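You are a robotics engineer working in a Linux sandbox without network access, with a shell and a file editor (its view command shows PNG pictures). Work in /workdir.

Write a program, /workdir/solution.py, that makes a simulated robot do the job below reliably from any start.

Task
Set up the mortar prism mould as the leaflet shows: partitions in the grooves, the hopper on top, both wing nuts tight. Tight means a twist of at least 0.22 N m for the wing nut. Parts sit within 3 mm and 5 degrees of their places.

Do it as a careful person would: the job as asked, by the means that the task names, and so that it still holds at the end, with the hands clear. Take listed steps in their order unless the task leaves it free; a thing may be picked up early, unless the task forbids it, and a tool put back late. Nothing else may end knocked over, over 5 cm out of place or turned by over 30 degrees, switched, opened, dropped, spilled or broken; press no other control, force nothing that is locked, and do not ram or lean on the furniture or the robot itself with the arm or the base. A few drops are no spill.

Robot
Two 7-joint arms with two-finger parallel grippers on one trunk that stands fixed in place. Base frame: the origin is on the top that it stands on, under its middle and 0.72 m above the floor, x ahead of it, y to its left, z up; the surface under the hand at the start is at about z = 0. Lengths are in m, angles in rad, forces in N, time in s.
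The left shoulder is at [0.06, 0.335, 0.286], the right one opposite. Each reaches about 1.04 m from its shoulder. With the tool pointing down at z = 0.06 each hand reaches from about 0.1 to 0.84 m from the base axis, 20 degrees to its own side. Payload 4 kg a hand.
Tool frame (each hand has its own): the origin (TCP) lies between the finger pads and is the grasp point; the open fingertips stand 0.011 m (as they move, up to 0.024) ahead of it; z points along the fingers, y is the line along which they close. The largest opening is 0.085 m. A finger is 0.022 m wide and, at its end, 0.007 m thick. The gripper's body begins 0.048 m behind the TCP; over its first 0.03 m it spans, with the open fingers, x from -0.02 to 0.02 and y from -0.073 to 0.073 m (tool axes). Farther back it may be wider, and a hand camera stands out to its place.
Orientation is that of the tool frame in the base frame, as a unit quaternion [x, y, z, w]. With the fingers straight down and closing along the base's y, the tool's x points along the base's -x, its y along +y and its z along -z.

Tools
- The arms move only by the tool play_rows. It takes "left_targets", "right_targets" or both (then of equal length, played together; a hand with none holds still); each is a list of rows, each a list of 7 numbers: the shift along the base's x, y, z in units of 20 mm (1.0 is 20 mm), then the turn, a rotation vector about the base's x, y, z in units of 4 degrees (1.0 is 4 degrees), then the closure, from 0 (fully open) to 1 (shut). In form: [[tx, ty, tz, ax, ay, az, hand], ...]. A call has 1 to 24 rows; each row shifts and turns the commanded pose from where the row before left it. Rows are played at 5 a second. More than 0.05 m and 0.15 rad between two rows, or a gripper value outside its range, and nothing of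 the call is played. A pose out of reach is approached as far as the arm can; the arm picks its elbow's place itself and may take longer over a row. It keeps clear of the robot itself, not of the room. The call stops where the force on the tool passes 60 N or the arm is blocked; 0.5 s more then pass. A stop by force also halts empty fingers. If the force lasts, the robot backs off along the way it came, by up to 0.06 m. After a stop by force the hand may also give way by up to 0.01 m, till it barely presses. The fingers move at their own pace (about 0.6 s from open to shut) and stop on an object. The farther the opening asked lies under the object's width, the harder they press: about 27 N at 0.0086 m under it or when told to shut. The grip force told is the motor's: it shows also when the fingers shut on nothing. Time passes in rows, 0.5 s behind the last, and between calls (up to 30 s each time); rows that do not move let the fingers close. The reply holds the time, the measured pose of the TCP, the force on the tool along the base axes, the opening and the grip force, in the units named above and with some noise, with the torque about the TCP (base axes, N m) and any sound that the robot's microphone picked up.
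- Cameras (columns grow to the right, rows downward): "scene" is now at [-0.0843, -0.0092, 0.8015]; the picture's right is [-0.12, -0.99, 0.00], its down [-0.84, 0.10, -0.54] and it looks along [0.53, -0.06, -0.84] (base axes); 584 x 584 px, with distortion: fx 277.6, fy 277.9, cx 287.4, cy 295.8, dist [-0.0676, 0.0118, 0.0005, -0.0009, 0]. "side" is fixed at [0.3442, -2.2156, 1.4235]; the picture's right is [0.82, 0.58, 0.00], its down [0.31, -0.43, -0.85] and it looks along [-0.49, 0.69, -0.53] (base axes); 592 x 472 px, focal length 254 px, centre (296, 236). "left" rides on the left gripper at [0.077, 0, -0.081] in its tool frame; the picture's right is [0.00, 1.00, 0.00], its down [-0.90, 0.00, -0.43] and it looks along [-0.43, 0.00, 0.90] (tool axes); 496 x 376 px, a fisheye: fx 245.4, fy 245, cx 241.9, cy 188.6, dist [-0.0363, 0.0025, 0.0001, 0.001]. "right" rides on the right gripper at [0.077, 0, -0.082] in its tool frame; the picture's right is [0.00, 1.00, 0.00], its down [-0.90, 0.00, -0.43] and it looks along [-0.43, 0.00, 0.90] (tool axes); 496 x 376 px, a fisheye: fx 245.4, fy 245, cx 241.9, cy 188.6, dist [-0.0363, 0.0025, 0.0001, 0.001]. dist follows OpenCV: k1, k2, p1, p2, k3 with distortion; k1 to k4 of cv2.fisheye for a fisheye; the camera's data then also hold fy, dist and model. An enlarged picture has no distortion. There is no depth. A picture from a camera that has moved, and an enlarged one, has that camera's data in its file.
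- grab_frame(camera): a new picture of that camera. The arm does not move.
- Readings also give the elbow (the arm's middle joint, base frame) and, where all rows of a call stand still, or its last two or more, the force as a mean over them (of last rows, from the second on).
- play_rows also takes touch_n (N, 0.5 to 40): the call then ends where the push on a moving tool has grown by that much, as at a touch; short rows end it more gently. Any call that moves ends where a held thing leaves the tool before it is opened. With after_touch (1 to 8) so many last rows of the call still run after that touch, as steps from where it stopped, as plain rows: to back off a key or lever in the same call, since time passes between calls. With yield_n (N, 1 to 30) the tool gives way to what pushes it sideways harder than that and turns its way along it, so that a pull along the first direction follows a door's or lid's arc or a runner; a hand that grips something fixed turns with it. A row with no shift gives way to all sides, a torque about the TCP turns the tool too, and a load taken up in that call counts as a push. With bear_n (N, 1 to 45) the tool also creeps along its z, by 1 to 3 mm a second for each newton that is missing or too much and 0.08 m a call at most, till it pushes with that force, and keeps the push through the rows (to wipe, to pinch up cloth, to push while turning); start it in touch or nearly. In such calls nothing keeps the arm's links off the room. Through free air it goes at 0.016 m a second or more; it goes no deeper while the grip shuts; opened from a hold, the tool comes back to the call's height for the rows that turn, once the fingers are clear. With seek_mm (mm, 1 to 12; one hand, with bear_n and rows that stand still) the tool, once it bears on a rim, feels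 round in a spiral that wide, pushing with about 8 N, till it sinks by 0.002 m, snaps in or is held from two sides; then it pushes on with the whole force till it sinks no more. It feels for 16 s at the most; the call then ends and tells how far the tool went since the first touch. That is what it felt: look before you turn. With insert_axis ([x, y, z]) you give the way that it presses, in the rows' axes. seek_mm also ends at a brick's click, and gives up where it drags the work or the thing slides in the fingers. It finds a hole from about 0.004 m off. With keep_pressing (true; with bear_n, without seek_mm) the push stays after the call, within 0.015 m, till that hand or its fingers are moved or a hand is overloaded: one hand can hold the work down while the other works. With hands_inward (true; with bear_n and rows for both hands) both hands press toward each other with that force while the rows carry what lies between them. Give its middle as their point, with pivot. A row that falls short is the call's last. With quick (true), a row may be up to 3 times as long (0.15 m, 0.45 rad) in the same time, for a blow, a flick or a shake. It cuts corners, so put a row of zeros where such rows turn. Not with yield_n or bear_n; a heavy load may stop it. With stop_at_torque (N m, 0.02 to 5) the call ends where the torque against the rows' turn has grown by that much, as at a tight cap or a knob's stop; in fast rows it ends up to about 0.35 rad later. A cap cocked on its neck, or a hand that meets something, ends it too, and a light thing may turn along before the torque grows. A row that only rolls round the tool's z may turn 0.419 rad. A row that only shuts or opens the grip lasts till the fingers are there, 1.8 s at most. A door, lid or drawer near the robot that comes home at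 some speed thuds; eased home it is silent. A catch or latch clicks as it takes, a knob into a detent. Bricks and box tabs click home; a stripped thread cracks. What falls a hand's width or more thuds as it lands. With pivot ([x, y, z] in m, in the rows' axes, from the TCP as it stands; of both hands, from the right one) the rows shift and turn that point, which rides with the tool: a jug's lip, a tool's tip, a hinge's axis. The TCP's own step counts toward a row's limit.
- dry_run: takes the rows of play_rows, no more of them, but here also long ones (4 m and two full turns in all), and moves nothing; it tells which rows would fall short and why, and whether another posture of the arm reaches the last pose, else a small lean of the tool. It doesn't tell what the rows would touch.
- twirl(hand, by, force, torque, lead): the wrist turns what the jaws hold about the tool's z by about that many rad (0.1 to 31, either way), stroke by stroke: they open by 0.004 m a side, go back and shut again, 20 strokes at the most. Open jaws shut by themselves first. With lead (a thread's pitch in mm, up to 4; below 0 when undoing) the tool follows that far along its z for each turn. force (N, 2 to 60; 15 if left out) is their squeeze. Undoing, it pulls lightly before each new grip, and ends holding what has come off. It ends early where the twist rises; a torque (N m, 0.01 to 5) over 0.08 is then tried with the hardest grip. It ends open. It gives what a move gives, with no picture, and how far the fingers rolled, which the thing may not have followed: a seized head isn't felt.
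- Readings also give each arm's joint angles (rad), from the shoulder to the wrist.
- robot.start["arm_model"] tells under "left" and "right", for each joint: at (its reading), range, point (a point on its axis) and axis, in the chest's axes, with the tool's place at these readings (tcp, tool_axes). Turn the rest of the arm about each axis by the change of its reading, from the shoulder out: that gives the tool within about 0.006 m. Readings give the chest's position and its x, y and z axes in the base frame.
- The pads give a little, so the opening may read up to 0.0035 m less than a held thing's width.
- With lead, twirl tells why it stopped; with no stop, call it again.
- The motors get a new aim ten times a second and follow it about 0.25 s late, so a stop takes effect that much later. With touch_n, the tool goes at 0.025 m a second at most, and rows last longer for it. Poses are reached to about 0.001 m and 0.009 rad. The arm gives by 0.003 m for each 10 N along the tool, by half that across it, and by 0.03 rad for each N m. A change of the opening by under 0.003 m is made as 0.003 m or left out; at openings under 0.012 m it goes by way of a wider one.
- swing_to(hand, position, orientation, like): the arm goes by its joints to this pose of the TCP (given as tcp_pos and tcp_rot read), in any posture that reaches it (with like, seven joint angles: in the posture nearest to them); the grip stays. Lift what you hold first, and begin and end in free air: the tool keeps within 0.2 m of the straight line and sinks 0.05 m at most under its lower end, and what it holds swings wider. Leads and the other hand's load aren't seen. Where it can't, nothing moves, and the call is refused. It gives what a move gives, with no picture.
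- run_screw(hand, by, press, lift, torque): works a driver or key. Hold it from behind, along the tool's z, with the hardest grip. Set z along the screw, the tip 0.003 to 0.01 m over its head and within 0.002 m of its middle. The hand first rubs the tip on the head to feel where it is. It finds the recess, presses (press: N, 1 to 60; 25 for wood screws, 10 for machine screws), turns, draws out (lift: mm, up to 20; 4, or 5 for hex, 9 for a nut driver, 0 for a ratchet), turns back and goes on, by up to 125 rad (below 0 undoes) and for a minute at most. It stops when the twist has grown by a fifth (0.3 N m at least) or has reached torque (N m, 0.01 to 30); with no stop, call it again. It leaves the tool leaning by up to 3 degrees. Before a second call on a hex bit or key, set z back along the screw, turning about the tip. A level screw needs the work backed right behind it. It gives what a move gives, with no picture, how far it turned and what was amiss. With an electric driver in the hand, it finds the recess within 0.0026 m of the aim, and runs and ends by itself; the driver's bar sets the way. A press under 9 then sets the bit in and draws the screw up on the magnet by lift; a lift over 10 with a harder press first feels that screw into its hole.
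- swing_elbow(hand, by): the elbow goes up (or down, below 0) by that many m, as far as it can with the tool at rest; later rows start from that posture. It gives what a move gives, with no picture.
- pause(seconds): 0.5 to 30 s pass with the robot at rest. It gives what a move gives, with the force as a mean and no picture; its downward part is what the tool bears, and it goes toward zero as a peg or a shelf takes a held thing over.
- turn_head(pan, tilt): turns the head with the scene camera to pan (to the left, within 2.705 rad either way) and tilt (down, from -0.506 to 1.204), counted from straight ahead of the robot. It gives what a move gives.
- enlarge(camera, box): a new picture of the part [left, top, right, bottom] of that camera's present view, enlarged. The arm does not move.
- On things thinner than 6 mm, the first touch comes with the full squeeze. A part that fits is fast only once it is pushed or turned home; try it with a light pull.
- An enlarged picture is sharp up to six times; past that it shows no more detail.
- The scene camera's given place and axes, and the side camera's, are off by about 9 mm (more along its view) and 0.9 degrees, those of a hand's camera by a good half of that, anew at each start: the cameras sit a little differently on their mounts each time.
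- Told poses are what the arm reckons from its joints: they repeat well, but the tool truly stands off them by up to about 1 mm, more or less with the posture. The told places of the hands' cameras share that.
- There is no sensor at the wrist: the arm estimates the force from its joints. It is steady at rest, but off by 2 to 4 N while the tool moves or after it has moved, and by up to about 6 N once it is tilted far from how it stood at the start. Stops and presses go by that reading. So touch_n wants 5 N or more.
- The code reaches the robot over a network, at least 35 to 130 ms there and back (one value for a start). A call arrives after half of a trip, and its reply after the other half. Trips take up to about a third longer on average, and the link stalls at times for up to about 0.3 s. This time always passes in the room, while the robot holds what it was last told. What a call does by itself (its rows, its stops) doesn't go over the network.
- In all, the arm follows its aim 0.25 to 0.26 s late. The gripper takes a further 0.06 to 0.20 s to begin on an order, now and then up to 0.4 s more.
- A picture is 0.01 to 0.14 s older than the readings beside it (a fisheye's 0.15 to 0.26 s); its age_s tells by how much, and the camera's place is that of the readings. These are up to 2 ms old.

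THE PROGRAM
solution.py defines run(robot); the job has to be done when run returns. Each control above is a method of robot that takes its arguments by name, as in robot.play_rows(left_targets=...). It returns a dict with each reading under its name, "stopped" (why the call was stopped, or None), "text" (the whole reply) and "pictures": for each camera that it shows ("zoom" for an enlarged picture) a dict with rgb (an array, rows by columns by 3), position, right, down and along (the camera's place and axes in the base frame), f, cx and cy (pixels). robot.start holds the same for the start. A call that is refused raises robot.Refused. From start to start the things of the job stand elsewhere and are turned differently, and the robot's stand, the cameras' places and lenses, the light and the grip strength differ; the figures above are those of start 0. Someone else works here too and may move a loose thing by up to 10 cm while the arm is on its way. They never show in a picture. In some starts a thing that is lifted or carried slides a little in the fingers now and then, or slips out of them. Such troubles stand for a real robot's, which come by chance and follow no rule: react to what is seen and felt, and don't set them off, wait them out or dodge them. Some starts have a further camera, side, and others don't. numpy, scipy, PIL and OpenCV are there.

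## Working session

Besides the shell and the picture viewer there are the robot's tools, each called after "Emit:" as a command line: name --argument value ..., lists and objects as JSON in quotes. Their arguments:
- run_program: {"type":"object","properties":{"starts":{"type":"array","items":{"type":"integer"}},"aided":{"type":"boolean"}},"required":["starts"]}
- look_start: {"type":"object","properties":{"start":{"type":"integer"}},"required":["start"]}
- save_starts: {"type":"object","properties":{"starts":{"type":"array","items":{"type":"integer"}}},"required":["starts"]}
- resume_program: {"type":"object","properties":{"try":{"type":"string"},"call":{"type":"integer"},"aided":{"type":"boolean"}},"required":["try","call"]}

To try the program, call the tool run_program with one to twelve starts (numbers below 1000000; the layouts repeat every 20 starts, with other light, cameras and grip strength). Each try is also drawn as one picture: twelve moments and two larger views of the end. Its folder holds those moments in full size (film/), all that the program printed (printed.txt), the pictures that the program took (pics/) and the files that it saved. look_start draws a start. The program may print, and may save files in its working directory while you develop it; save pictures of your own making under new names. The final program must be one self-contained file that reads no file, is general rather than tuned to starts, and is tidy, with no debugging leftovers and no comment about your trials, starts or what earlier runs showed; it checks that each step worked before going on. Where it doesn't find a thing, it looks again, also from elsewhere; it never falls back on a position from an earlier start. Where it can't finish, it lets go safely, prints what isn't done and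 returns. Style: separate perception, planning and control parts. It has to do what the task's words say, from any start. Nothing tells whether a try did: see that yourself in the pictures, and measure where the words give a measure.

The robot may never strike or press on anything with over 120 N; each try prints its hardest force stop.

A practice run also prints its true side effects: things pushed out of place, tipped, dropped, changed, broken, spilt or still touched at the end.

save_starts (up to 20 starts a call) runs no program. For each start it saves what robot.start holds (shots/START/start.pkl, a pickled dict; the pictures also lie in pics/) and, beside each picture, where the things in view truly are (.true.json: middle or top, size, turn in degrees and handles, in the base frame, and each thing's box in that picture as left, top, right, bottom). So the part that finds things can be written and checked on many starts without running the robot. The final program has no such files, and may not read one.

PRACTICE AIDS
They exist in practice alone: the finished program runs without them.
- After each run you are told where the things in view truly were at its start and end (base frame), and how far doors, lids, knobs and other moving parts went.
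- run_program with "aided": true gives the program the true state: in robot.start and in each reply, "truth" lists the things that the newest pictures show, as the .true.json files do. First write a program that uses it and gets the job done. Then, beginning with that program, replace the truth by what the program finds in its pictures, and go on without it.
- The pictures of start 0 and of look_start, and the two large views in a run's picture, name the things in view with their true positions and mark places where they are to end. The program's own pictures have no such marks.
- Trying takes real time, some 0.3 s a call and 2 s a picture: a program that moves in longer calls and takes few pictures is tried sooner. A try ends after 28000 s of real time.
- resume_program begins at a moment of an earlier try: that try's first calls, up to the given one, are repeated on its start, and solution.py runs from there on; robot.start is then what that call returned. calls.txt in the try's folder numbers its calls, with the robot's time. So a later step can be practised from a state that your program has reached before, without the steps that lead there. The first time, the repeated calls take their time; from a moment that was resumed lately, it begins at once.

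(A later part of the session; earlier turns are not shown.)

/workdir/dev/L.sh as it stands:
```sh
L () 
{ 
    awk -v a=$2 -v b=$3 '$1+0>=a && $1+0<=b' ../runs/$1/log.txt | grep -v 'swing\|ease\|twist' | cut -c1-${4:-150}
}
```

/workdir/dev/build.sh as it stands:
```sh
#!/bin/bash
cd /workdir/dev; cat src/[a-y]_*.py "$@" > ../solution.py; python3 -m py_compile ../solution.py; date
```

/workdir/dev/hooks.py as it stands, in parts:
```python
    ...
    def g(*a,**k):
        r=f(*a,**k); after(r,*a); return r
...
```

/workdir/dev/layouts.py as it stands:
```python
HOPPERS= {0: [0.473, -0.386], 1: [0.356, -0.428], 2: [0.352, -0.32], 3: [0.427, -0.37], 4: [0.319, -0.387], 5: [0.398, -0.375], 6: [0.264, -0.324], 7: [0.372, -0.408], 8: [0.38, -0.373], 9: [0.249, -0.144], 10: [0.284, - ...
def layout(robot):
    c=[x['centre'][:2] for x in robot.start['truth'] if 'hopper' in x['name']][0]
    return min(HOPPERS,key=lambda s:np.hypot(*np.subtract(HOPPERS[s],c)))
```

```bash
cd /workdir/dev; export OMP_NUM_THREADS=1; (timeout 500 python3 t7.py 0 1 2 3 4 5 6 7 8 9 > /tmp/p0 2>&1 &); timeout 500 python3 t7.py 10 11 12 13 14 15 16 17 18 19 > /tmp/p1 2>&1; sleep 20; cat /tmp/p0 /tmp/p1 | cut -c1-170; ./build.sh hooks.py layouts.py inject.py cycle.py; python3 -m py_compile ../solution.py
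```

```text
0 5s eL p35|eR p-35|pL|pL|pL|pL|hR|sR|sR|st(0.37,-0.33)wR|wR|st(0.45,-0.31)wR|wR
1 16s eR p-35|eR p35|pL r4|pL p-12|pL p25|pL p-25 r-21 c5.7|hR|sL|sR|st(0.29,-0.31)wR|wL|st(0.29,-0.31)wR p25 c7.5|wL
2 7s eR p-35|eL p-35 r-5|pL r8|pL|pL|pL r-15|hR|sR|sR b|st(0.48,-0.29)wR r-8|wR|st(0.48,0.26)wL p10 x|wL
3 13s early st(0.20,-0.33)wR r8 c7.2|eR p-35 b c4.7|eR p35 r-15 c4.6|pL|pL p-12|pL|pL p12 r11|hR|sR|sL|wL|st(0.29,-0.33)wR|wL
4 6s early st(0.52,-0.33)wR p10 r8 x c8.2|eR p-35|eL p-35|pL|pL|pL|pL p-12 r-12|hR|sR|sR|wR|st(0.18,0.09)wL|wL
5 10s eR p-35|eR p-35|pL|pL p-12|pL|pL p-25|hR|sR|sR p12|st(0.37,-0.33)wR|wR|st(0.48,-0.29)wR p-10 x|wR
6 10s eR p-35 b c6.0|eL p-25 c5.7|pL|pL p-12|pL r-10|pL p-35|hR p-12|sR|sL|st(0.41,-0.27)wR p10 x|wR|st(0.41,-0.27)wR p25 r-8|wR
7 13s eR p-35|eL p-35 b c7.0|pL r7|pL|pL p-12|pL p-12 r8|hR|sR p-12 b|sL p-12 b|st(0.52,-0.33)wR r8|wR|st(0.50,-0.23)wR p25 c7.1|wR
8 8s eR p-35|eL p-35 r-5|pL|pL r10|pL|pL p-12|hR|sL|sR|st(0.52,-0.33)wR p25 c7.3|wR|st(0.52,-0.33)wL p10 x c7.3|wR
9 16s eL p-35|st(0.33,0.11)eL r8 c8.0|eR p-35 c4.2|pL|pL|pL p-12 r4|EDGES partition|hL|sL|sL|st(0.39,-0.12)wR|wR|st(0.45,-0.12)wR|wL
10 11s eR p-35|eL p-35|pL|pL|pL r5|pL p-25 r-29 c6.9|hR p-12|sL|sR|st(0.50,-0.29)wR p-10 x|wR|st(0.43,-0.31)wR p10 r-8 x|wR
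11 14s eL p-35|st(0.33,0.11)eL p-12|eR p-35 c4.2|pL|pL|pL|pL r-28 b c9.3|hL|sL|sR|st(0.39,-0.12)wR p-10 x|wR|st(0.45,-0.12)wR|wL
12 5s eL p-35|eL p-25 c5.6|pL|pL|pL r7|pL r-19 c4.4|hR p-12|sR|sL|st(0.41,-0.21)wR|wR|st(0.50,-0.21)wR p25|wL
13 5s eR p-35|eL p-35|pL|pL|pL|pL p-12|hR|sR|sR|st(0.31,-0.31)wR|wL|st(0.31,-0.31)wR r-8|wL
14 5s eL p-35|eL p-25 c5.6|pL|pL|pL r-20 c4.5|pR p12 r-16 c5.5|hR p-12|sR|sL|st(0.43,-0.23)wR|wR|st(0.52,0.34)wL|wL
15 11s eL p-35|eR p-35 c4.4|pL|pR|pL p-12|pL p-25|hR p-12|sR|sR|st(0.45,-0.31)wR|wR|st(0.64,0.36)wL p-10 r-8 x c7.9|wL
16 11s eR p-35|st(0.33,-0.09)eL r-19 c8.4|eR p-35|pL|pL|pL|pL r8|hR p-12|sR|sL|st(0.43,-0.33)wR p25|wR|st(0.48,-0.31)wR p-10 r8 x c7.8|wR
17 5s eL p-35|eL p-35|pL|pL p-12|pL|pL p-12|hR|sR|sL|st(0.39,-0.27)wL p10 x|wR|st(0.48,0.28)wL p-25 c7.4|wL
18 12s eL p-35|st(0.33,0.11)eL|eR p-35 c4.2|pL|pL|pL p35|EDGES partition|hR p-12|sL|sL|st(0.45,-0.10)wR|wR|st(0.52,0.44)wL p25|wL
19 6s eL p-35|eL p35|pL|pL|pL|pL p-12|hR|sL|sL|wR|st(0.45,-0.12)wR|wL
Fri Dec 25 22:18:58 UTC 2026
```

Emit:
run_program --starts '[321,322,323,325,326,327,328,330,332,333,336,337]' --aided true

```text
start 321: the program ran to its end; ended at 1240 s after 674 calls; force stops 0; side effects: none; picture: runs/066_start321/film.png
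truly, at the start (base frame, m): partition plate middle [0.288, 0.318, 0.025], turned 0.0 degrees; partition plate middle [0.221, 0.254, 0.025], turned -14.0 degrees; partition plate middle [0.223, 0.391, 0.02], turned -163.0 degrees; partition plate middle [0.419, 0.209, 0.023], turned -16.0 degrees; grooved end plate middle [0.288, 0.142, 0.025], turned -90.0 degrees; grooved end plate middle [0.288, 0.098, 0.025], turned -90.0 degrees; filling hopper middle [0.356, -0.428, 0.014], turned 176.0 degrees; clamp sleeve middle [0.41, 0.149, 0.013], turned 68.0 degrees; clamp sleeve middle [0.456, 0.129, 0.013], turned -154.0 degrees; wing nut middle [0.432, 0.003, 0.009], turned 96.0 degrees; wing nut middle [0.439, -0.069, 0.009], turned -108.0 degrees; leaflet middle [0.597, -0.042, 0.133], turned -90.0 degrees
truly, at the end (base frame, m): partition plate middle [0.258, -0.092, 0.032], turned -90.0 degrees; partition plate middle [0.307, -0.092, 0.032], turned 90.0 degrees; partition plate middle [0.432, -0.312, 0.02], turned 179.0 degrees; partition plate middle [0.208, -0.092, 0.032], turned -90.0 degrees; grooved end plate middle [0.282, -0.005, 0.032], turned 91.0 degrees; grooved end plate middle [0.282, -0.179, 0.032], turned -91.0 degrees; filling hopper middle [0.356, -0.428, 0.014], turned 176.0 degrees; clamp sleeve middle [0.41, 0.149, 0.013], turned 68.0 degrees; clamp sleeve middle [0.456, 0.129, 0.013], turned -154.0 degrees; wing nut middle [0.432, 0.003, 0.009], turned 96.0 degrees; wing nut middle [0.439, -0.069, 0.009], turned -108.0 degrees; steel roller middle [0.401, -0.555, 0.021], turned -90.0 degrees; leaflet middle [0.597, -0.042, 0.133], turned -90.0 degrees; steel roller middle [0.245, -0.555, 0.021], turned -90.0 degrees; steel roller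 middle [0.401, -0.617, 0.021], turned -90.0 degrees; steel roller middle [0.245, -0.617, 0.021], turned -90.0 degrees
Setback: the partition does not sit right.

start 322: the program ran to its end; ended at 1164 s after 766 calls; force stops 0; side effects: none; picture: runs/066_start322/film.png
truly, at the start (base frame, m): partition plate middle [0.389, 0.392, 0.02], turned 168.0 degrees; partition plate middle [0.518, 0.228, 0.02], turned -91.0 degrees; partition plate middle [0.338, 0.23, 0.025], turned 0.0 degrees; partition plate middle [0.338, 0.186, 0.025], turned 0.0 degrees; grooved end plate middle [0.338, 0.142, 0.025], turned -90.0 degrees; grooved end plate middle [0.338, 0.098, 0.025], turned -90.0 degrees; filling hopper middle [0.352, -0.32, 0.014], turned -3.0 degrees; clamp sleeve middle [0.446, -0.208, 0.013], turned 89.0 degrees; clamp sleeve middle [0.45, -0.09, 0.013], turned 137.0 degrees; wing nut middle [0.462, 0.064, 0.009], turned -98.0 degrees; wing nut middle [0.452, -0.025, 0.009], turned -73.0 degrees; leaflet middle [0.644, -0.101, 0.133], turned -89.0 degrees
truly, at the end (base frame, m): partition plate middle [0.389, 0.392, 0.02], turned 168.0 degrees; partition plate middle [0.358, -0.092, 0.032], turned -91.0 degrees; partition plate middle [0.258, -0.091, 0.032], turned 90.0 degrees; partition plate middle [0.308, -0.092, 0.032], turned -90.0 degrees; grooved end plate middle [0.334, -0.005, 0.032], turned 90.0 degrees; grooved end plate middle [0.332, -0.179, 0.032], turned -90.0 degrees; filling hopper middle [0.352, -0.32, 0.014], turned -3.0 degrees; clamp sleeve middle [0.446, -0.208, 0.013], turned 89.0 degrees; clamp sleeve middle [0.45, -0.09, 0.013], turned 137.0 degrees; wing nut middle [0.462, 0.064,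 0.009], turned -98.0 degrees; wing nut middle [0.452, -0.025, 0.009], turned -73.0 degrees; steel roller middle [0.295, -0.555, 0.021], turned -90.0 degrees; leaflet middle [0.644, -0.101, 0.133], turned -89.0 degrees; steel roller middle [0.295, -0.617, 0.021], turned -90.0 degrees; steel roller middle [0.451, -0.555, 0.021], turned -90.0 degrees; steel roller middle [0.451, -0.617, 0.021], turned -90.0 degrees
Setback: the partition slipped out of the jaws.
Setback: the partition does not sit right.
Setback: the partition does not sit right.

start 323: the program ran to its end; ended at 1184 s after 669 calls; force stops 0; side effects: none; picture: runs/066_start323/film.png
truly, at the start (base frame, m): partition plate middle [0.267, 0.381, 0.02], turned -149.0 degrees; partition plate middle [0.288, 0.274, 0.025], turned 0.0 degrees; partition plate middle [0.442, 0.3, 0.02], turned 101.0 degrees; partition plate middle [0.288, 0.186, 0.025], turned 0.0 degrees; grooved end plate middle [0.242, 0.065, 0.02], turned -93.0 degrees; grooved end plate middle [0.288, 0.098, 0.025], turned -90.0 degrees; filling hopper middle [0.427, -0.37, 0.014], turned 179.0 degrees; clamp sleeve middle [0.461, -0.089, 0.013], turned -61.0 degrees; clamp sleeve middle [0.443, 0.146, 0.013], turned -80.0 degrees; wing nut middle [0.429, 0.016, 0.009], turned -10.0 degrees; wing nut middle [0.398, -0.177, 0.009], turned 79.0 degrees; leaflet middle [0.597, -0.042, 0.133], turned -90.0 degrees
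truly, at the end (base frame, m): partition plate middle [0.267, 0.381, 0.02], turned -149.0 degrees; partition plate middle [0.309, -0.092, 0.032], turned 90.0 degrees; partition plate middle [0.208, -0.092, 0.032], turned -90.0 degrees; partition plate middle [0.258, -0.093, 0.032], turned 90.0 degrees; grooved end plate middle [0.283, -0.005, 0.032], turned 90.0 degrees; grooved end plate middle [0.284, -0.179, 0.032], turned -90.0 degrees; filling hopper middle [0.427, -0.37, 0.014], turned 179.0 degrees; clamp sleeve middle [0.461, -0.089, 0.013], turned -61.0 degrees; clamp sleeve middle [0.443, 0.146, 0.013], turned -80.0 degrees; wing nut middle [0.429, 0.016, 0.009], turned -10.0 degrees; wing nut middle [0.398, -0.177, 0.009], turned 79.0 degrees; steel roller middle [0.245, -0.555, 0.021], turned -90.0 degrees; leaflet middle [0.597, -0.042, 0.133], turned -90.0 degrees; steel roller middle [0.245, -0.617, 0.021], turned -90.0 degrees; steel roller middle [0.401, -0.555, 0.021], turned -90.0 degrees; steel roller middle [0.401, -0.617, 0.021], turned -90.0 degrees
Setback: the left arm finds no clear way.
Setback: the left arm finds no clear way.
Setback: the left arm finds no clear way.
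Setback: a part had to be let go.

start 325: the program ran to its end; ended at 1164 s after 776 calls; force stops 0; side effects: none; picture: runs/066_start325/film.png
truly, at the start (base frame, m): partition plate middle [0.426, 0.354, 0.02], turned 108.0 degrees; partition plate middle [0.253, 0.275, 0.025], turned -2.0 degrees; partition plate middle [0.271, 0.213, 0.025], turned 174.0 degrees; partition plate middle [0.455, 0.2, 0.023], turned -5.0 degrees; grooved end plate middle [0.463, -0.072, 0.02], turned -176.0 degrees; grooved end plate middle [0.338, 0.098, 0.025], turned -90.0 degrees; filling hopper middle [0.398, -0.375, 0.014], turned -8.0 degrees; clamp sleeve middle [0.505, -0.021, 0.013], turned 177.0 degrees; clamp sleeve middle [0.445, -0.232, 0.013], turned -174.0 degrees; wing nut middle [0.514, 0.043, 0.009], turned 112.0 degrees; wing nut middle [0.497, -0.232, 0.009], turned -112.0 degrees; leaflet middle [0.647, -0.042, 0.133], turned -90.0 degrees
truly, at the end (base frame, m): partition plate middle [0.409, -0.091, 0.032], turned 90.0 degrees; partition plate middle [0.258, -0.093, 0.032], turned -90.0 degrees; partition plate middle [0.358, -0.091, 0.032], turned 90.0 degrees; partition plate middle [0.308, -0.092, 0.032], turned -90.0 degrees; grooved end plate middle [0.334, -0.005, 0.032], turned 90.0 degrees; grooved end plate middle [0.334, -0.179, 0.032], turned -90.0 degrees; filling hopper middle [0.398, -0.375, 0.014], turned -8.0 degrees; clamp sleeve middle [0.505, -0.021, 0.013], turned 177.0 degrees; clamp sleeve middle [0.445, -0.232, 0.013], turned -174.0 degrees; wing nut middle [0.514, 0.043, 0.009], turned 112.0 degrees; wing nut middle [0.497, -0.232, 0.009], turned -112.0 degrees; leaflet middle [0.647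, -0.042, 0.133], turned -90.0 degrees; steel roller middle [0.295, -0.555, 0.021], turned -90.0 degrees; steel roller middle [0.295, -0.617, 0.021], turned -90.0 degrees; steel roller middle [0.451, -0.555, 0.021], turned -90.0 degrees; steel roller middle [0.451, -0.617, 0.021], turned -90.0 degrees
Setback: the left arm finds no clear way.
Setback: the partition does not sit right.

start 326: the program ran to its end; ended at 1174 s after 652 calls; force stops 0; side effects: none; picture: runs/066_start326/film.png
truly, at the start (base frame, m): partition plate middle [0.288, 0.368, 0.025], turned 0.0 degrees; partition plate middle [0.264, 0.444, 0.02], turned 158.0 degrees; partition plate middle [0.457, 0.356, 0.02], turned -111.0 degrees; partition plate middle [0.289, 0.214, 0.025], turned 3.0 degrees; grooved end plate middle [0.33, 0.115, 0.02], turned 90.0 degrees; grooved end plate middle [0.346, 0.147, 0.025], turned 89.0 degrees; filling hopper middle [0.264, -0.324, 0.014], turned 1.0 degrees; clamp sleeve middle [0.417, 0.001, 0.013], turned 7.0 degrees; clamp sleeve middle [0.438, -0.167, 0.013], turned 134.0 degrees; wing nut middle [0.449, 0.067, 0.009], turned -60.0 degrees; wing nut middle [0.328, -0.206, 0.009], turned 168.0 degrees; leaflet middle [0.601, 0.019, 0.133], turned -89.0 degrees; steel roller middle [0.401, -0.505, 0.021], turned -90.0 degrees
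truly, at the end (base frame, m): partition plate middle [0.307, -0.04, 0.046], turned 89.0 degrees; partition plate middle [0.264, 0.444, 0.02], turned 158.0 degrees; partition plate middle [0.259, -0.039, 0.042], turned 90.0 degrees; partition plate middle [0.208, -0.042, 0.032], turned 90.0 degrees; grooved end plate middle [0.284, 0.046, 0.033], turned 90.0 degrees; grooved end plate middle [0.283, -0.131, 0.033], turned -90.0 degrees; filling hopper middle [0.264, -0.324, 0.014], turned 1.0 degrees; clamp sleeve middle [0.417, 0.001, 0.013], turned 7.0 degrees; clamp sleeve middle [0.438, -0.167, 0.013], turned 134.0 degrees; wing nut middle [0.449, 0.067, 0.009], turned -60.0 degrees; wing nut middle [0.328, -0.206, 0.009], turned 168.0 degrees; leaflet middle [0.601, 0.019, 0.133], turned -89.0 degrees
Setback: the left arm finds no clear way.
Setback: the left arm finds no clear way.
Setback: the partition does not sit right.
Setback: the partition does not sit right.
Setback: the partition slipped out of the jaws.
Setback: miss.

start 327: the program ran to its end; ended at 1153 s after 771 calls; force stops 0; side effects: none; picture: runs/066_start327/film.png
truly, at the start (base frame, m): partition plate middle [0.461, 0.363, 0.02], turned -26.0 degrees; partition plate middle [0.508, 0.176, 0.02], turned -102.0 degrees; partition plate middle [0.34, 0.252, 0.025], turned -4.0 degrees; partition plate middle [0.29, 0.167, 0.025], turned -177.0 degrees; grooved end plate middle [0.338, 0.142, 0.025], turned -90.0 degrees; grooved end plate middle [0.338, 0.098, 0.025], turned -90.0 degrees; filling hopper middle [0.372, -0.408, 0.014], turned -10.0 degrees; clamp sleeve middle [0.444, 0.005, 0.013], turned -44.0 degrees; clamp sleeve middle [0.446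, -0.079, 0.013], turned 174.0 degrees; wing nut middle [0.519, -0.047, 0.009], turned -90.0 degrees; wing nut middle [0.502, -0.15, 0.009], turned -14.0 degrees; leaflet middle [0.649, -0.054, 0.133], turned -89.0 degrees
truly, at the end (base frame, m): partition plate middle [0.409, -0.09, 0.032], turned -90.0 degrees; partition plate middle [0.358, -0.092, 0.032], turned -90.0 degrees; partition plate middle [0.258, -0.092, 0.032], turned -90.0 degrees; partition plate middle [0.308, -0.092, 0.032], turned 90.0 degrees; grooved end plate middle [0.333, -0.005, 0.032], turned 91.0 degrees; grooved end plate middle [0.333, -0.179, 0.032], turned -91.0 degrees; filling hopper middle [0.334, -0.092, 0.066], turned 90.0 degrees; clamp sleeve middle [0.444, 0.005, 0.013], turned -44.0 degrees; clamp sleeve middle [0.446, -0.079, 0.013], turned 174.0 degrees; wing nut middle [0.519, -0.047, 0.009], turned -90.0 degrees; wing nut middle [0.502, -0.15, 0.009], turned -14.0 degrees; leaflet middle [0.649, -0.054, 0.133], turned -89.0 degrees
Setback: the partition slipped out of the jaws.
Setback: the partition does not come free.

start 328: the program ran to its end; ended at 1169 s after 769 calls; force stops 0; side effects: none; picture: runs/066_start328/film.png
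truly, at the start (base frame, m): partition plate middle [0.381, 0.374, 0.02], turned 152.0 degrees; partition plate middle [0.337, 0.293, 0.025], turned 1.0 degrees; partition plate middle [0.338, 0.23, 0.025], turned 0.0 degrees; partition plate middle [0.338, 0.186, 0.025], turned 0.0 degrees; grooved end plate middle [0.338, 0.142, 0.025], turned -90.0 degrees; grooved end plate middle [0.338, 0.098, 0.025], turned -90.0 degrees; filling hopper middle [0.38, -0.373, 0.014], turned 5.0 degrees; clamp sleeve middle [0.448, -0.081, 0.013], turned -98.0 degrees; clamp sleeve middle [0.49, 0.18, 0.013], turned -31.0 degrees; wing nut middle [0.503, 0.003, 0.009], turned 148.0 degrees; wing nut middle [0.46, -0.234, 0.009], turned -20.0 degrees; leaflet middle [0.647, -0.042, 0.133], turned -90.0 degrees
truly, at the end (base frame, m): partition plate middle [0.407, -0.09, 0.032], turned 90.0 degrees; partition plate middle [0.258, -0.092, 0.032], turned -90.0 degrees; partition plate middle [0.308, -0.092, 0.032], turned -90.0 degrees; partition plate middle [0.358, -0.092, 0.032], turned -90.0 degrees; grooved end plate middle [0.333, -0.005, 0.032], turned 91.0 degrees; grooved end plate middle [0.332, -0.179, 0.032], turned -90.0 degrees; filling hopper middle [0.38, -0.373, 0.014], turned 5.0 degrees; clamp sleeve middle [0.504, -0.138, 0.013], turned -98.0 degrees; clamp sleeve middle [0.49, 0.18, 0.013], turned -31.0 degrees; wing nut middle [0.503, 0.003, 0.009], turned 148.0 degrees; wing nut middle [0.46, -0.234, 0.009], turned -20.0 degrees; leaflet middle [0.647, -0.042, 0.133], turned -90.0 degrees; steel roller middle [0.295, -0.555, 0.021], turned -90.0 degrees; steel roller middle [0.295, -0.617, 0.021], turned -90.0 degrees; steel roller middle [0.451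, -0.555, 0.021], turned -90.0 degrees; steel roller middle [0.451, -0.617, 0.021], turned -90.0 degrees
Setback: the partition does not sit right.
Setback: the partition does not come free.
Setback: the partition does not sit right.

start 330: the program ran to its end; ended at 1160 s after 813 calls; force stops 0; side effects: none; picture: runs/066_start330/film.png
truly, at the start (base frame, m): partition plate middle [0.338, 0.318, 0.025], turned 0.0 degrees; partition plate middle [0.245, 0.41, 0.02], turned -3.0 degrees; partition plate middle [0.338, 0.23, 0.025], turned 0.0 degrees; partition plate middle [0.484, 0.261, 0.02], turned 91.0 degrees; grooved end plate middle [0.338, 0.142, 0.025], turned -90.0 degrees; grooved end plate middle [0.338, 0.098, 0.025], turned -90.0 degrees; filling hopper middle [0.284, -0.379, 0.014], turned 1.0 degrees; clamp sleeve middle [0.497, 0.111, 0.013], turned 21.0 degrees; clamp sleeve middle [0.467, 0.026, 0.013], turned -151.0 degrees; wing nut middle [0.499, -0.115, 0.009], turned 153.0 degrees; wing nut middle [0.415, -0.268, 0.009], turned 14.0 degrees; leaflet middle [0.65, -0.016, 0.133], turned -90.0 degrees
truly, at the end (base frame, m): partition plate middle [0.258, -0.092, 0.032], turned -90.0 degrees; partition plate middle [0.407, -0.093, 0.032], turned -90.0 degrees; partition plate middle [0.308, -0.092, 0.032], turned -90.0 degrees; partition plate middle [0.358, -0.093, 0.032], turned 90.0 degrees; grooved end plate middle [0.332, -0.005, 0.032], turned 91.0 degrees; grooved end plate middle [0.332, -0.179, 0.032], turned -91.0 degrees; filling hopper middle [0.284, -0.379, 0.014], turned 1.0 degrees; clamp sleeve middle [0.497, 0.111, 0.013], turned 21.0 degrees; clamp sleeve middle [0.467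, 0.026, 0.013], turned -151.0 degrees; wing nut middle [0.499, -0.115, 0.009], turned 153.0 degrees; wing nut middle [0.415, -0.268, 0.009], turned 14.0 degrees; leaflet middle [0.65, -0.016, 0.133], turned -90.0 degrees
Setback: the partition does not sit right.

start 332: the program ran to its end; ended at 1236 s after 806 calls; force stops 0; side effects: none; picture: runs/066_start332/film.png
truly, at the start (base frame, m): partition plate middle [0.338, 0.418, 0.025], turned 0.0 degrees; partition plate middle [0.332, 0.495, 0.02], turned -163.0 degrees; partition plate middle [0.446, 0.358, 0.02], turned -87.0 degrees; partition plate middle [0.338, 0.286, 0.025], turned 0.0 degrees; grooved end plate middle [0.338, 0.242, 0.025], turned -90.0 degrees; grooved end plate middle [0.338, 0.198, 0.025], turned -90.0 degrees; filling hopper middle [0.308, -0.31, 0.014], turned 2.0 degrees; clamp sleeve middle [0.488, 0.353, 0.013], turned 130.0 degrees; clamp sleeve middle [0.47, -0.034, 0.013], turned 93.0 degrees; wing nut middle [0.491, -0.247, 0.009], turned 81.0 degrees; wing nut middle [0.5, 0.132, 0.009], turned 141.0 degrees; leaflet middle [0.647, 0.058, 0.133], turned -90.0 degrees
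truly, at the end (base frame, m): partition plate middle [0.258, 0.008, 0.032], turned -90.0 degrees; partition plate middle [0.41, 0.006, 0.032], turned 89.0 degrees; partition plate middle [0.358, 0.008, 0.032], turned -90.0 degrees; partition plate middle [0.308, 0.008, 0.032], turned -90.0 degrees; grooved end plate middle [0.334, 0.095, 0.032], turned 91.0 degrees; grooved end plate middle [0.334, -0.079, 0.032], turned -91.0 degrees; filling hopper middle [0.308, -0.31, 0.014], turned 2.0 degrees; clamp sleeve middle [0.488, 0.353, 0.013], turned 130.0 degrees; clamp sleeve middle [0.47, -0.034, 0.013], turned 93.0 degrees; wing nut middle [0.491, -0.247, 0.009], turned 81.0 degrees; wing nut middle [0.5, 0.132, 0.009], turned 141.0 degrees; steel roller middle [0.295, -0.455, 0.021], turned -90.0 degrees; steel roller middle [0.295, -0.517, 0.021], turned -90.0 degrees; steel roller middle [0.451, -0.455, 0.021], turned -90.0 degrees; steel roller middle [0.451, -0.517, 0.021], turned -90.0 degrees; steel roller middle [0.295, -0.579, 0.021], turned -90.0 degrees
Setback: the partition does not sit right.
Setback: the partition does not sit right.

start 333: the program ran to its end; ended at 1144 s after 718 calls; force stops 0; side effects: none; picture: runs/066_start333/film.png
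truly, at the start (base frame, m): partition plate middle [0.338, 0.318, 0.025], turned 0.0 degrees; partition plate middle [0.418, 0.357, 0.02], turned 171.0 degrees; partition plate middle [0.338, 0.23, 0.025], turned 0.0 degrees; partition plate middle [0.338, 0.186, 0.025], turned 0.0 degrees; grooved end plate middle [0.481, 0.206, 0.02], turned -166.0 degrees; grooved end plate middle [0.338, 0.098, 0.025], turned -90.0 degrees; filling hopper middle [0.426, -0.358, 0.014], turned -3.0 degrees; clamp sleeve middle [0.487, -0.169, 0.013], turned 112.0 degrees; clamp sleeve middle [0.458, -0.243, 0.013], turned 45.0 degrees; wing nut middle [0.459, -0.049, 0.009], turned -174.0 degrees; wing nut middle [0.457, -0.103, 0.009], turned -84.0 degrees; leaflet middle [0.642, -0.01, 0.133], turned -88.0 degrees; steel roller middle [0.451, -0.555, 0.021], turned -90.0 degrees
truly, at the end (base frame, m): partition plate middle [0.258, -0.093, 0.032], turned -90.0 degrees; partition plate middle [0.16, -0.101, 0.02], turned 90.0 degrees; partition plate middle [0.308, -0.093, 0.032], turned -90.0 degrees; partition plate middle [0.358, -0.093, 0.032], turned -91.0 degrees; grooved end plate middle [0.334, -0.005, 0.032], turned 90.0 degrees; grooved end plate middle [0.332, -0.179, 0.032], turned -90.0 degrees; filling hopper middle [0.426, -0.358, 0.014], turned -3.0 degrees; clamp sleeve middle [0.487, -0.169, 0.013], turned 112.0 degrees; clamp sleeve middle [0.458, -0.243, 0.013], turned 45.0 degrees; wing nut middle [0.459, -0.049, 0.009], turned -174.0 degrees; wing nut middle [0.457, -0.103, 0.009], turned -84.0 degrees; leaflet middle [0.642, -0.01, 0.133], turned -88.0 degrees
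Setback: the end plate slipped out of the jaws.
Setback: the partition slipped out of the jaws.
Setback: the partition slipped out of the jaws.

start 336: the program ran to its end; ended at 1180 s after 737 calls; force stops 0; side effects: none; picture: runs/066_start336/film.png
truly, at the start (base frame, m): partition plate middle [0.448, 0.221, 0.02], turned 86.0 degrees; partition plate middle [0.338, 0.274, 0.025], turned 0.0 degrees; partition plate middle [0.338, 0.23, 0.025], turned 0.0 degrees; partition plate middle [0.338, 0.186, 0.025], turned 0.0 degrees; grooved end plate middle [0.297, 0.396, 0.02], turned -67.0 degrees; grooved end plate middle [0.338, 0.098, 0.025], turned -90.0 degrees; filling hopper middle [0.277, -0.342, 0.014], turned -4.0 degrees; clamp sleeve middle [0.508, 0.132, 0.013], turned -16.0 degrees; clamp sleeve middle [0.464, -0.066, 0.013], turned -103.0 degrees; wing nut middle [0.516, 0.028, 0.009], turned 78.0 degrees; wing nut middle [0.455, -0.13, 0.009], turned 67.0 degrees; leaflet middle [0.647, -0.042, 0.133], turned -90.0 degrees
truly, at the end (base frame, m): partition plate middle [0.408, -0.094, 0.032], turned 91.0 degrees; partition plate middle [0.258, -0.092, 0.032], turned -90.0 degrees; partition plate middle [0.308, -0.093, 0.032], turned -90.0 degrees; partition plate middle [0.358, -0.091, 0.032], turned -90.0 degrees; grooved end plate middle [0.332, -0.005, 0.032], turned 91.0 degrees; grooved end plate middle [0.333, -0.179, 0.032], turned -91.0 degrees; filling hopper middle [0.277, -0.342, 0.014], turned -4.0 degrees; clamp sleeve middle [0.508, 0.132, 0.013], turned -16.0 degrees; clamp sleeve middle [0.464, -0.066, 0.013], turned -103.0 degrees; wing nut middle [0.516, 0.028, 0.009], turned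 78.0 degrees; wing nut middle [0.455, -0.13, 0.009], turned 67.0 degrees; leaflet middle [0.647, -0.042, 0.133], turned -90.0 degrees
Setback: the end plate slipped out of the jaws.
Setback: the partition does not sit right.
Setback: the partition slipped out of the jaws.
Setback: the partition does not sit right.

start 337: the program ran to its end; ended at 1169 s after 739 calls; force stops 0; side effects: none; picture: runs/066_start337/film.png
truly, at the start (base frame, m): partition plate middle [0.51, 0.283, 0.02], turned 101.0 degrees; partition plate middle [0.338, 0.324, 0.025], turned 0.0 degrees; partition plate middle [0.418, 0.428, 0.02], turned -30.0 degrees; partition plate middle [0.3, 0.261, 0.025], turned -179.0 degrees; grooved end plate middle [0.338, 0.192, 0.025], turned -90.0 degrees; grooved end plate middle [0.338, 0.148, 0.025], turned -90.0 degrees; filling hopper middle [0.35, -0.35, 0.014], turned -171.0 degrees; clamp sleeve middle [0.508, 0.167, 0.013], turned -65.0 degrees; clamp sleeve middle [0.489, -0.011, 0.013], turned -70.0 degrees; wing nut middle [0.455, 0.071, 0.009], turned 21.0 degrees; wing nut middle [0.459, -0.101, 0.009], turned -28.0 degrees; leaflet middle [0.646, 0.048, 0.133], turned -91.0 degrees
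truly, at the end (base frame, m): partition plate middle [0.286, -0.247, 0.02], turned 11.0 degrees; partition plate middle [0.259, -0.044, 0.047], turned -91.0 degrees; partition plate middle [0.14, -0.082, 0.02], turned -75.0 degrees; partition plate middle [0.538, -0.249, 0.02], turned 136.0 degrees; grooved end plate middle [0.333, 0.045, 0.032], turned 89.0 degrees; grooved end plate middle [0.334, -0.129, 0.032], turned -89.0 degrees; filling hopper middle [0.35, -0.35, 0.014], turned -171.0 degrees; clamp sleeve middle [0.508, 0.167, 0.013], turned -65.0 degrees; clamp sleeve middle [0.489, -0.011, 0.013], turned -70.0 degrees; wing nut middle [0.455, 0.071, 0.009], turned 21.0 degrees; wing nut middle [0.459, -0.101, 0.009], turned -28.0 degrees; steel roller middle [0.295, -0.505, 0.021], turned -90.0 degrees; steel roller middle [0.295, -0.567, 0.021], turned -90.0 degrees; steel roller middle [0.451, -0.505, 0.021], turned -90.0 degrees; steel roller middle [0.451, -0.567, 0.021], turned -90.0 degrees; steel roller middle [0.295, -0.629, 0.021], turned -90.0 degrees
Setback: the partition does not sit right.
```

```bash
cd /workdir/dev; python3 - <<'E'
import glob,re,collections
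C=collections.Counter()
for f in sorted(glob.glob('../runs/066*/log.txt')):
    L=open(f).read().split('\n'); cur=None
    for i,l in enumerate(L):
        if 'VARIANT' in l: cur=(l.split('VARIANT')[1].strip(),i)
        if 'RESULT' in l:
            w=l.split('RESULT')[1].split(); C[w[0],w[1]]+=1
            if w[1]!='ok':
                blk=L[cur[1]:i+1]; g=lambda k:next((x.split(k)[1].strip()[:42] for x in blk if k in x),'')
                print(f.split('/')[2][-3:],l.split()[0],l.split()[1],cur[0],w[1:3],'| nosed',g('nosed')[:16],'| low',g('lowered')[:16],'| push',g('pushed')[:16],'|',g('beside'),g('misfit')[9:])
print(sorted(C.items()))
E
grep -h beside ../runs/066*/log.txt | python3 -c "
import sys,re
v=sorted(max(map(float,re.findall(r'\d+\.?\d*',l.split('beside')[1]))) for l in sys.stdin); print(len(v),v[-45:])"
```

```text
321 551 p104 C [ 0.3  1.1 -1.5] ['miss', '3'] | nosed [-0.6  0.2 -0.5  | low [ 2.3 -0.1 14.4  | push [ 8.2  0.4  9.2  |   [ 0.4539 -3.115   8.7865] 0.8
145 [0.6, 0.7, 0.7, 0.7, 0.7, 0.7, 0.7, 0.7, 0.7, 0.7, 0.7, 0.7, 0.7, 0.8, 0.8, 0.8, 0.8, 0.8, 0.8, 0.8, 0.8, 0.8, 0.8, 0.8, 0.9, 0.9, 0.9, 1.0, 1.0, 1.0, 1.0, 1.1, 1.1, 1.1, 1.1, 1.2, 1.4, 1.5, 1.8, 2.3, 2.3, 2.4, 2.4, 2.6, 2.6]Traceback (most recent call last):
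  File "<stdin>", line 10, in <module>
TypeError: 'NoneType' object is not subscriptable
```

```bash
cd /workdir/dev; cat > cyc.py <<'E'
import glob,re,collections,sys
C=collections.Counter()
for f in sorted(glob.glob(f'../runs/{sys.argv[1]}*/log.txt')):
    L=open(f).read().split('\n'); cur=None
    for i,l in enumerate(L):
        if 'VARIANT' in l: cur=(l.split('VARIANT')[1].strip(),i)
        if 'RESULT' in l and cur:
            w=l.split('RESULT')[1].split(); C[w[0],w[1]]+=1
            blk=L[cur[1]:i+1]; g=lambda k:next((x.split(k)[1].strip()[:42] for x in blk if k in x),'')
            b=[float(v) for v in re.findall(r'\d+\.?\d*',g('beside'))]
            if w[1]!='ok' or max(b)>1.15:
                print(f.split('/')[2][-3:],l.split()[0],l.split()[1],cur[0],*w[1:3],'| nosed',g('nosed')[:15],'| low',g('lowered')[:15],'| push',g('pushed')[:15],'|',g('beside'),g('misfit')[9:])
            cur=None
print(sorted(C.items()))
E
python3 cyc.py 066
```

```text
321 472 p90 A [ 0.9 -0.9  0. ] ok 2 | nosed [-1.4 -0.4 -1.1 | low [-1.1 -0.2  0.8 | push [-1.  -0.1  0.4 | [0.  1.2]  [-0.5544 -0.4876  0.5711] 0.9
321 551 p104 C [ 0.3  1.1 -1.5] miss 3 | nosed [-0.6  0.2 -0.5 | low [ 2.3 -0.1 14.4 | push [ 8.2  0.4  9.2 |   [ 0.4539 -3.115   8.7865] 0.8
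322 444 p89 A [-0.5  1.5  2. ] miss 1 | nosed [-2.4 -0.6 -0.5 | low [-1.3  2.2 21.9 | push [-2.2  1.7 18.1 |   [ 1.45    1.4068 16.3539] 1.0
322 576 p119 A [ 0.6  0.5 -1.9] miss 1 | nosed [-2.3 -0.4 -2.  | low [-2.5 -0.8 18.  | push [-2.  -1.3 18.9 |   [ 1.0711 -2.5277 19.0015] 1.3
325 399 p74 A [ 0.8 -0.4 -1.7] miss 1 | nosed [-2.3  0.1 -0.8 | low [-1.7 -0.6 18.9 | push [-1.8 -0.2 18.  |   [ 0.0226  2.5494 17.4787] 1.0
326 291 p45 A [ 0.   0.5 -0.6] miss 0 | nosed [-2.2  0.4 -1.4 | low [-0.4  0.2  6.3 | push [ 0.1  0.3  6.2 |   [-0.2229  1.7799  4.6784] 1.0
326 387 p70 B [ 0.   0.5 -0.6] miss 1 | nosed [-1.4 -0.1 -1.3 | low [-0.5  0.6 19.  | push [-2.5  0.1 15.7 |   [ 0.2432  4.9656 15.2536] 0.5
326 652 p123 B [-0.8  1.3 -1.8] miss 2 | nosed [-1.2 -0.4 -1.4 | low [ 1.5  0.4 14.5 | push [ 2.3  0.6 12.5 |   [-0.2031  2.1465 13.3805] 1.3
327 668 p136 A [0.9 0.  0.9] ok 3 | nosed [-1.3  0.  -1.5 | low [-1.7  1.7 11.2 | push [-1.6  1.5  2.9 | [1.4 0.4]  [1.195  2.1202 2.3168] 0.6
328 232 p49 A [ 1.1 -0.   0.1] miss 0 | nosed [-1.3 -0.5 -1.5 | low [-1.7  1.1 18.  | push [-1.5  0.8 15.5 |   [ 0.8097  0.9952 13.7991] 0.9
328 439 p93 A [0.3 0.1 0.6] miss 1 | nosed [-2.  -0.2 -1.3 | low [-1.6  1.1 17.5 | push [-2.   1.2 14.9 |   [ 0.6329  3.505  15.0414] 0.6
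330 294 p61 A [0.6 1.4 0.6] miss 1 | nosed [-0.6 -1.  -0.7 | low [ 1.3  0.8 18.1 | push [ 1.5  1.1 17.3 |   [ 0.1581 -0.8616 15.6848] 1.2
332 589 p114 A [ 0.5 -0.3  1.3] miss 3 | nosed [-2.4 -0.3 -1.2 | low [-1.7  0.5 20.1 | push [-1.1  1.5  0.2 | [2.4 0.2]  [ 1.1935  1.8447 -1.0982] 1.0
332 715 p144 B [ 1.  -1.5 -1.6] ok 3 | nosed [ 1.  -0.2 -0.4 | low [ 2.6 -1.8 15.6 | push [ 2.  -2.   1.8 | [0.2 1.5]  [1.0555 1.5147 2.0838] 1.1
332 746 p151 A [ 1.  -1.5 -1.6] miss 3 | nosed [ 0.6 -0.2  0.4 | low [ 3.2 -2.  14.1 | push [ 1.8 -2.6  2.  | [0.8 2.3]  [1.5431 1.5158 2.0835] 1.0
336 299 p59 B [ 0.2  0.8 -0.2] miss 0 | nosed [-1.7  0.2 -1.8 | low [-0.2  0.7  5.7 | push [-0.3  0.7  5.6 |   [ 0.2169 -1.8831  4.2808] 0.4
336 649 p134 A [ 1.2 -1.3  1.1] miss 3 | nosed [-1.6 -0.2 -1.1 | low [-1.7  0.9 12.3 | push [-1.8  1.1  3.  | [2.4 0.4]  [1.5465 1.9867 0.5606] 1.0
337 256 p54 A [-0.9  1.3 -0.1] miss 0 | nosed [-1.2  0.  -1.3 | low [ 1.   0.6 17.4 | push [ 1.3  0.3 14.3 |   [ 0.3296  0.2375 12.8364] 1.0
[(('A', 'miss'), 11), (('A', 'ok'), 40), (('B', 'miss'), 3), (('B', 'ok'), 46), (('C', 'miss'), 1), (('C', 'ok'), 47)]
```

```bash
cd /workdir/dev; source L.sh; L 066_start337 250 760 190 | grep -v 'misfit\|mould\|held\|seated? end\|grasp w\|VARIANT\|down \|elbow\|----' | head -60
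```

```text
 251 p53 374s    pushed [ 1.3  0.3 14.3  0.3 -0.  -0.6] [ 0.2 -5.5 -4.9]
 256 p54 379s   seated? partition 0.93 158
 256 p54 379s RESULT A miss 0
 256 p54 379s SETBACK Lost('the partition does not sit right')
 313 p70 462s   seated? partition 0.75 177
 313 p70 462s   seated? partition 0.16 221
 313 p70 462s   seated? partition 0.15 251
 313 p70 462s   seated? partition 0.22 251
 313 p70 462s survey partition upright (0.2984 0.2610 0.0231) 1 s0.73; partition upright (0.5081 0.2849 0.0194) -79 s0.73; partition upright (0.4158 0.4302 0.0195) -29 s0.70; partition askew
 313 p70 462s   TRUE partition plate [0.259, -0.044, 0.047] -91.0 2 ('askew', array([-14.,   1.,   1.]))
 313 p70 462s   TRUE grooved end plate [0.333, 0.045, 0.032] 89.0 1 ('upright', array([-0.,  1., -1.]))
 313 p70 462s   TRUE grooved end plate [0.334, -0.129, 0.032] -89.0 1 ('upright', array([-1.,  2., -0.]))
 324 p72 498s  see end plate askew (0.2465 -0.0471 0.0438) 90 s0.61 was [   3.7    1.8   -4.6    0.4    6.  -178.8]
 324 p72 498s PLAN NONE
 324 p72 498s    narrow or way out False
 331 p72 543s    refused [ 1.1  0.6  0.5  1.2 -0.3  1.4 -0.6] [ 1.3  0.9  0.4  0.9 -0.3  1.3 -1. ]
 331 p72 543s    replan [ 1.1    0.593  0.501  1.175 -0.276  1.435 -0.639]
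 338 p74 550s  see partition upright (0.3003 0.2604 0.0242) 0 s0.86 was [ 1.9 -0.6  1.  -0.3 -0.  -0.9]
 338 p74 550s PLAN right -> partition upright (0.5380 -0.2490 0.0195) -45 s1.00 pitch12 roll0 bite20 open26 c6.4
 369 p78 595s  see partition upright (0.5073 0.2833 0.0198) -79 s0.74 was [ 1.5 -1.1  0.3 -1.1 -0.3 -0.3]
 369 p78 595s PLAN left -> partition upright (0.2860 -0.2490 0.0195) 11 s1.00 pitch0 roll-4 bite20 open26 c5.1
 397 p82 639s  see partition upright (0.4173 0.4295 0.0198) -29 s0.74 was [ 1.6  0.1  0.3 -0.7  0.   0.2]
 397 p82 639s PLAN left -> partition upright (0.1390 -0.0810 0.0195) -74 s1.00 pitch-12 roll1 bite20 open26 c4.7
 427 p86 691s  see partition upright (0.5373 -0.2491 0.0195) -45 s0.87 was [-0.4 -0.5 -0.  -1.   0.1 -0.2]
 427 p86 691s PLAN right -> partition upright (0.5380 -0.2490 0.0195) -45 s1.00 pitch0 roll1 bite20 open26 c4.0
 452 p90 724s  see partition upright (0.2864 -0.2503 0.0204) 10 s0.77 was [ 0.1 -1.4  0.9 -0.1  0.1 -0.7]
 452 p90 724s PLAN right -> partition upright (0.2860 -0.2490 0.0195) 10 s1.00 pitch-12 roll0 bite20 open26 c2.9
 480 p94 769s  see partition upright (0.1382 -0.0807 0.0199) -74 s0.81 was [-0.5 -0.7  0.4  0.4  0.1  0.3]
 480 p94 769s PLAN left -> partition upright (0.1390 -0.0810 0.0195) -74 s1.00 pitch0 roll-0 bite20 open26 c3.1
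 508 p98 812s  see partition upright (0.5378 -0.2493 0.0199) -45 s0.86 was [ 0.1 -0.3  0.4 -1.1  0.1  0.1]
 508 p98 812s PLAN right -> partition upright (0.5380 -0.2490 0.0195) -45 s1.00 pitch0 roll1 bite20 open26 c4.0
 533 p102 846s  see partition upright (0.2868 -0.2487 0.0209) 10 s0.78 was [ 0.9  0.1  1.4 -1.   0.   0.1]
 533 p102 846s PLAN right -> partition upright (0.2860 -0.2490 0.0195) 10 s1.00 pitch-12 roll1 bite20 open26 c2.9
 561 p106 892s  see partition upright (0.1391 -0.0818 0.0196) -74 s0.81 was [ 0.8 -0.1  0.1  0.3  0.1  0.1]
 561 p106 892s PLAN left -> partition upright (0.1390 -0.0810 0.0195) -74 s1.00 pitch0 roll-0 bite20 open26 c3.1
 589 p110 937s  see partition upright (0.5389 -0.2497 0.0202) -44 s0.87 was [ 1.1  0.2  0.7 -1.   0.1  0.2]
 589 p110 937s PLAN right -> partition upright (0.5380 -0.2490 0.0195) -44 s1.00 pitch0 roll1 bite20 open26 c4.0
 614 p114 972s  see partition upright (0.2855 -0.2487 0.0205) 10 s0.75 was [-0.4  0.4  1.  -1.2  0.1 -0.1]
 614 p114 972s PLAN right -> partition upright (0.2860 -0.2490 0.0195) 10 s1.00 pitch-12 roll1 bite20 open26 c2.9
 642 p118 1017s  see partition upright (0.1392 -0.0815 0.0188) -74 s0.78 was [ 0.5  0.  -0.7  0.4  0.1 -0.2]
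 642 p118 1017s PLAN left -> partition upright (0.1390 -0.0810 0.0195) -74 s1.00 pitch0 roll-0 bite20 open26 c3.1
 670 p122 1063s  see partition upright (0.5378 -0.2496 0.0197) -44 s0.85 was [ 0.3 -0.5  0.2 -1.1  0.1  0.3]
 670 p122 1063s PLAN right -> partition upright (0.5380 -0.2490 0.0195) -44 s1.00 pitch0 roll1 bite20 open26 c4.0
 695 p126 1097s  see partition upright (0.2865 -0.2484 0.0204) 10 s0.75 was [ 0.6  0.5  0.9 -0.7  0.2  0.1]
 695 p126 1097s PLAN right -> partition upright (0.2860 -0.2490 0.0195) 10 s1.00 pitch-12 roll1 bite20 open26 c2.9
 723 p130 1144s  see partition upright (0.1389 -0.0808 0.0195) -74 s0.78 was [-0.3 -0.  -0.   0.5  0.1 -0.2]
 723 p130 1144s PLAN left -> partition upright (0.1390 -0.0810 0.0195) -74 s1.00 pitch0 roll-0 bite20 open26 c3.1
 739 p132 1169s Traceback (most recent call last):
```

```bash
cd /workdir/dev; source L.sh; for s in 323 325 326; do echo == $s; grep -B7 'no clear way' ../runs/066_start$s/log.txt | grep -v 'misfit\|mould\|held\|seated? end\|grasp w\|VARIANT\|down \|----' | cut -c1-150 | head -30; ls ../runs/066_start$s | grep '^go'; done
```

```text
== 323
 156 p30 238s    refused [-1.4 -0.4 -1.5  2.2 -0.5  1.1  0.1] [ 0.8  0.3  0.4  1.6 -0.1  1.2  2.8]
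 156 p30 238s    replan [-1.393 -0.442 -1.527  2.157 -0.489  1.065  0.129]
 157 p30 248s   swing left [0.4201 0.1303 0.2801] [-2.1 -0.4 -2.2  1.6 -0.3  1.3 -2.2]
 158 p30 248s    refused [-2.1 -0.4 -2.2  1.6 -0.3  1.3 -2.2] [ 0.6  0.1  0.   2.2  0.   0.9 -0.6]
 158 p30 248s    replan [-2.056 -0.394 -2.218  1.599 -0.339  1.323 -2.199]
 158 p30 248s    narrow or way out False
 158 p30 248s    narrow or way out False
 158 p30 248s RESULT A out the left arm finds no clear way
 158 p30 248s SETBACK Blocked('the left arm finds no clear way')
--
 206 p34 375s    refused [-1.7 -0.3 -1.9  1.6 -0.2  1.2  2.9] [ 1.2  0.7  1.7  1.5 -0.8  1.9 -0.7]
 206 p34 375s    replan [-1.674 -0.26  -1.948  1.625 -0.197  1.225  2.871]
 206 p34 375s    narrow or way out True
 208 p34 386s   swing left [0.4197 0.13   0.3796] [-1.7 -0.2 -1.9  1.5 -0.2  1.3  2.8]
 209 p34 386s    refused [-1.7 -0.2 -1.9  1.5 -0.2  1.3  2.8] [ 2.3  0.3  2.   1.7 -0.2  1.4  2.8]
 209 p34 386s    replan [-1.662 -0.244 -1.929  1.511 -0.176  1.346  2.85 ]
 209 p34 386s    narrow or way out True
 210 p34 392s RESULT A out the left arm finds no clear way
 210 p34 392s SETBACK Blocked('the left arm finds no clear way')
--
 260 p38 505s    replan [-2.435 -0.424 -2.21   1.861 -0.387  1.047  1.766]
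 263 p38 510s    refused [-1.9 -0.3 -2.2  1.7 -0.2  1.3  1.1] [ 0.2  0.2 -0.5  1.7  0.1  1.3  0.9]
 263 p38 510s    replan [-1.927 -0.271 -2.232  1.663 -0.211  1.309  1.114]
 264 p38 510s    refused [-1.9 -0.3 -2.2  1.7 -0.2  1.3  1.1] [ 1.3  0.4  1.1  1.6 -0.3  1.4  0.2]
 264 p38 510s    replan [-1.927 -0.271 -2.232  1.663 -0.211  1.309  1.114]
 264 p38 510s    narrow or way out False
 264 p38 510s    narrow or way out False
 264 p38 510s RESULT A out the left arm finds no clear way
 264 p38 510s SETBACK Blocked('the left arm finds no clear way')
go0158.pkl
go0210.pkl
go0230.pkl
go0264.pkl
go0267.pkl
go0269.pkl
go0275.pkl
go0281.pkl
== 325
 162 p31 278s   swing left [0.3793 0.1305 0.3003] [-1.6 -0.3 -1.7  1.8 -0.5  1.2 -2.1]
 163 p31 278s    refused [-1.6 -0.3 -1.7  1.8 -0.5  1.2 -2.1] [ 0.9  0.3  0.8  1.6 -0.4  1.4 -1.1]
 163 p31 278s    replan [-1.555 -0.276 -1.686  1.819 -0.469  1.192 -2.056]
 164 p31 278s    refused [-1.6 -0.3 -1.7  1.8 -0.5  1.2 -2.1] [ 1.8  0.3  1.6  1.9 -0.5  1.2 -2.1]
 164 p31 278s    replan [-1.555 -0.276 -1.686  1.819 -0.469  1.192 -2.056]
 164 p31 278s    narrow or way out False
 164 p31 278s    narrow or way out False
 164 p31 278s RESULT A out the left arm finds no clear way
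 164 p31 278s SETBACK Blocked('the left arm finds no clear way')
go0164.pkl
== 326
 181 p32 304s    refused [-1.7 -0.3 -2.   1.7 -0.2  1.1  2.9] [ 1.2  0.6  1.5  1.6 -0.8  1.7 -0.7]
 181 p32 304s    replan [-1.733 -0.271 -2.021  1.737 -0.218  1.087  2.89 ]
 181 p32 304s    narrow or way out True
 183 p32 314s    refused [-1.3 -0.  -2.   1.8  0.1  1.2  2.5] [ 0.9  0.6 -0.2  0.9  0.3  1.7  1.1]
 183 p32 314s    replan [-1.323 -0.007 -1.967  1.777  0.112  1.189  2.459]
 184 p32 314s    refused [-1.3 -0.  -2.   1.8  0.1  1.2  2.5] [ 1.3  0.7  0.8  0.9 -0.3  1.7  1.5]
 184 p32 314s    replan [-1.323 -0.007 -1.967  1.777  0.112  1.189  2.459]
 184 p32 314s RESULT A out the left arm finds no clear way
 184 p32 314s SETBACK Blocked('the left arm finds no clear way')
--
 231 p36 400s    narrow or way out True
 233 p36 408s    refused [-2.4 -0.2 -2.5  1.6 -0.3  1.5 -1.1] [ 1.   0.4 -0.3  1.4  0.2  1.5  0.2]
 233 p36 408s    replan [-2.403 -0.18  -2.454  1.613 -0.302  1.487 -1.103]
 234 p36 415s   swing left [0.4207 0.1295 0.3385] [-1.8 -0.4 -1.7  1.6 -0.5  1.4 -2.1]
 235 p36 415s    refused [-1.8 -0.4 -1.7  1.6 -0.5  1.4 -2.1] [ 1.7  0.3  1.4  1.7 -0.2  1.2  2.8]
 235 p36 415s    replan [-1.756 -0.367 -1.733  1.62  -0.548  1.375 -2.053]
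 235 p36 415s    narrow or way out False
 235 p36 415s RESULT A out the left arm finds no clear way
 235 p36 415s SETBACK Blocked('the left arm finds no clear way')
go0184.pkl
go0235.pkl
go0473.pkl
```

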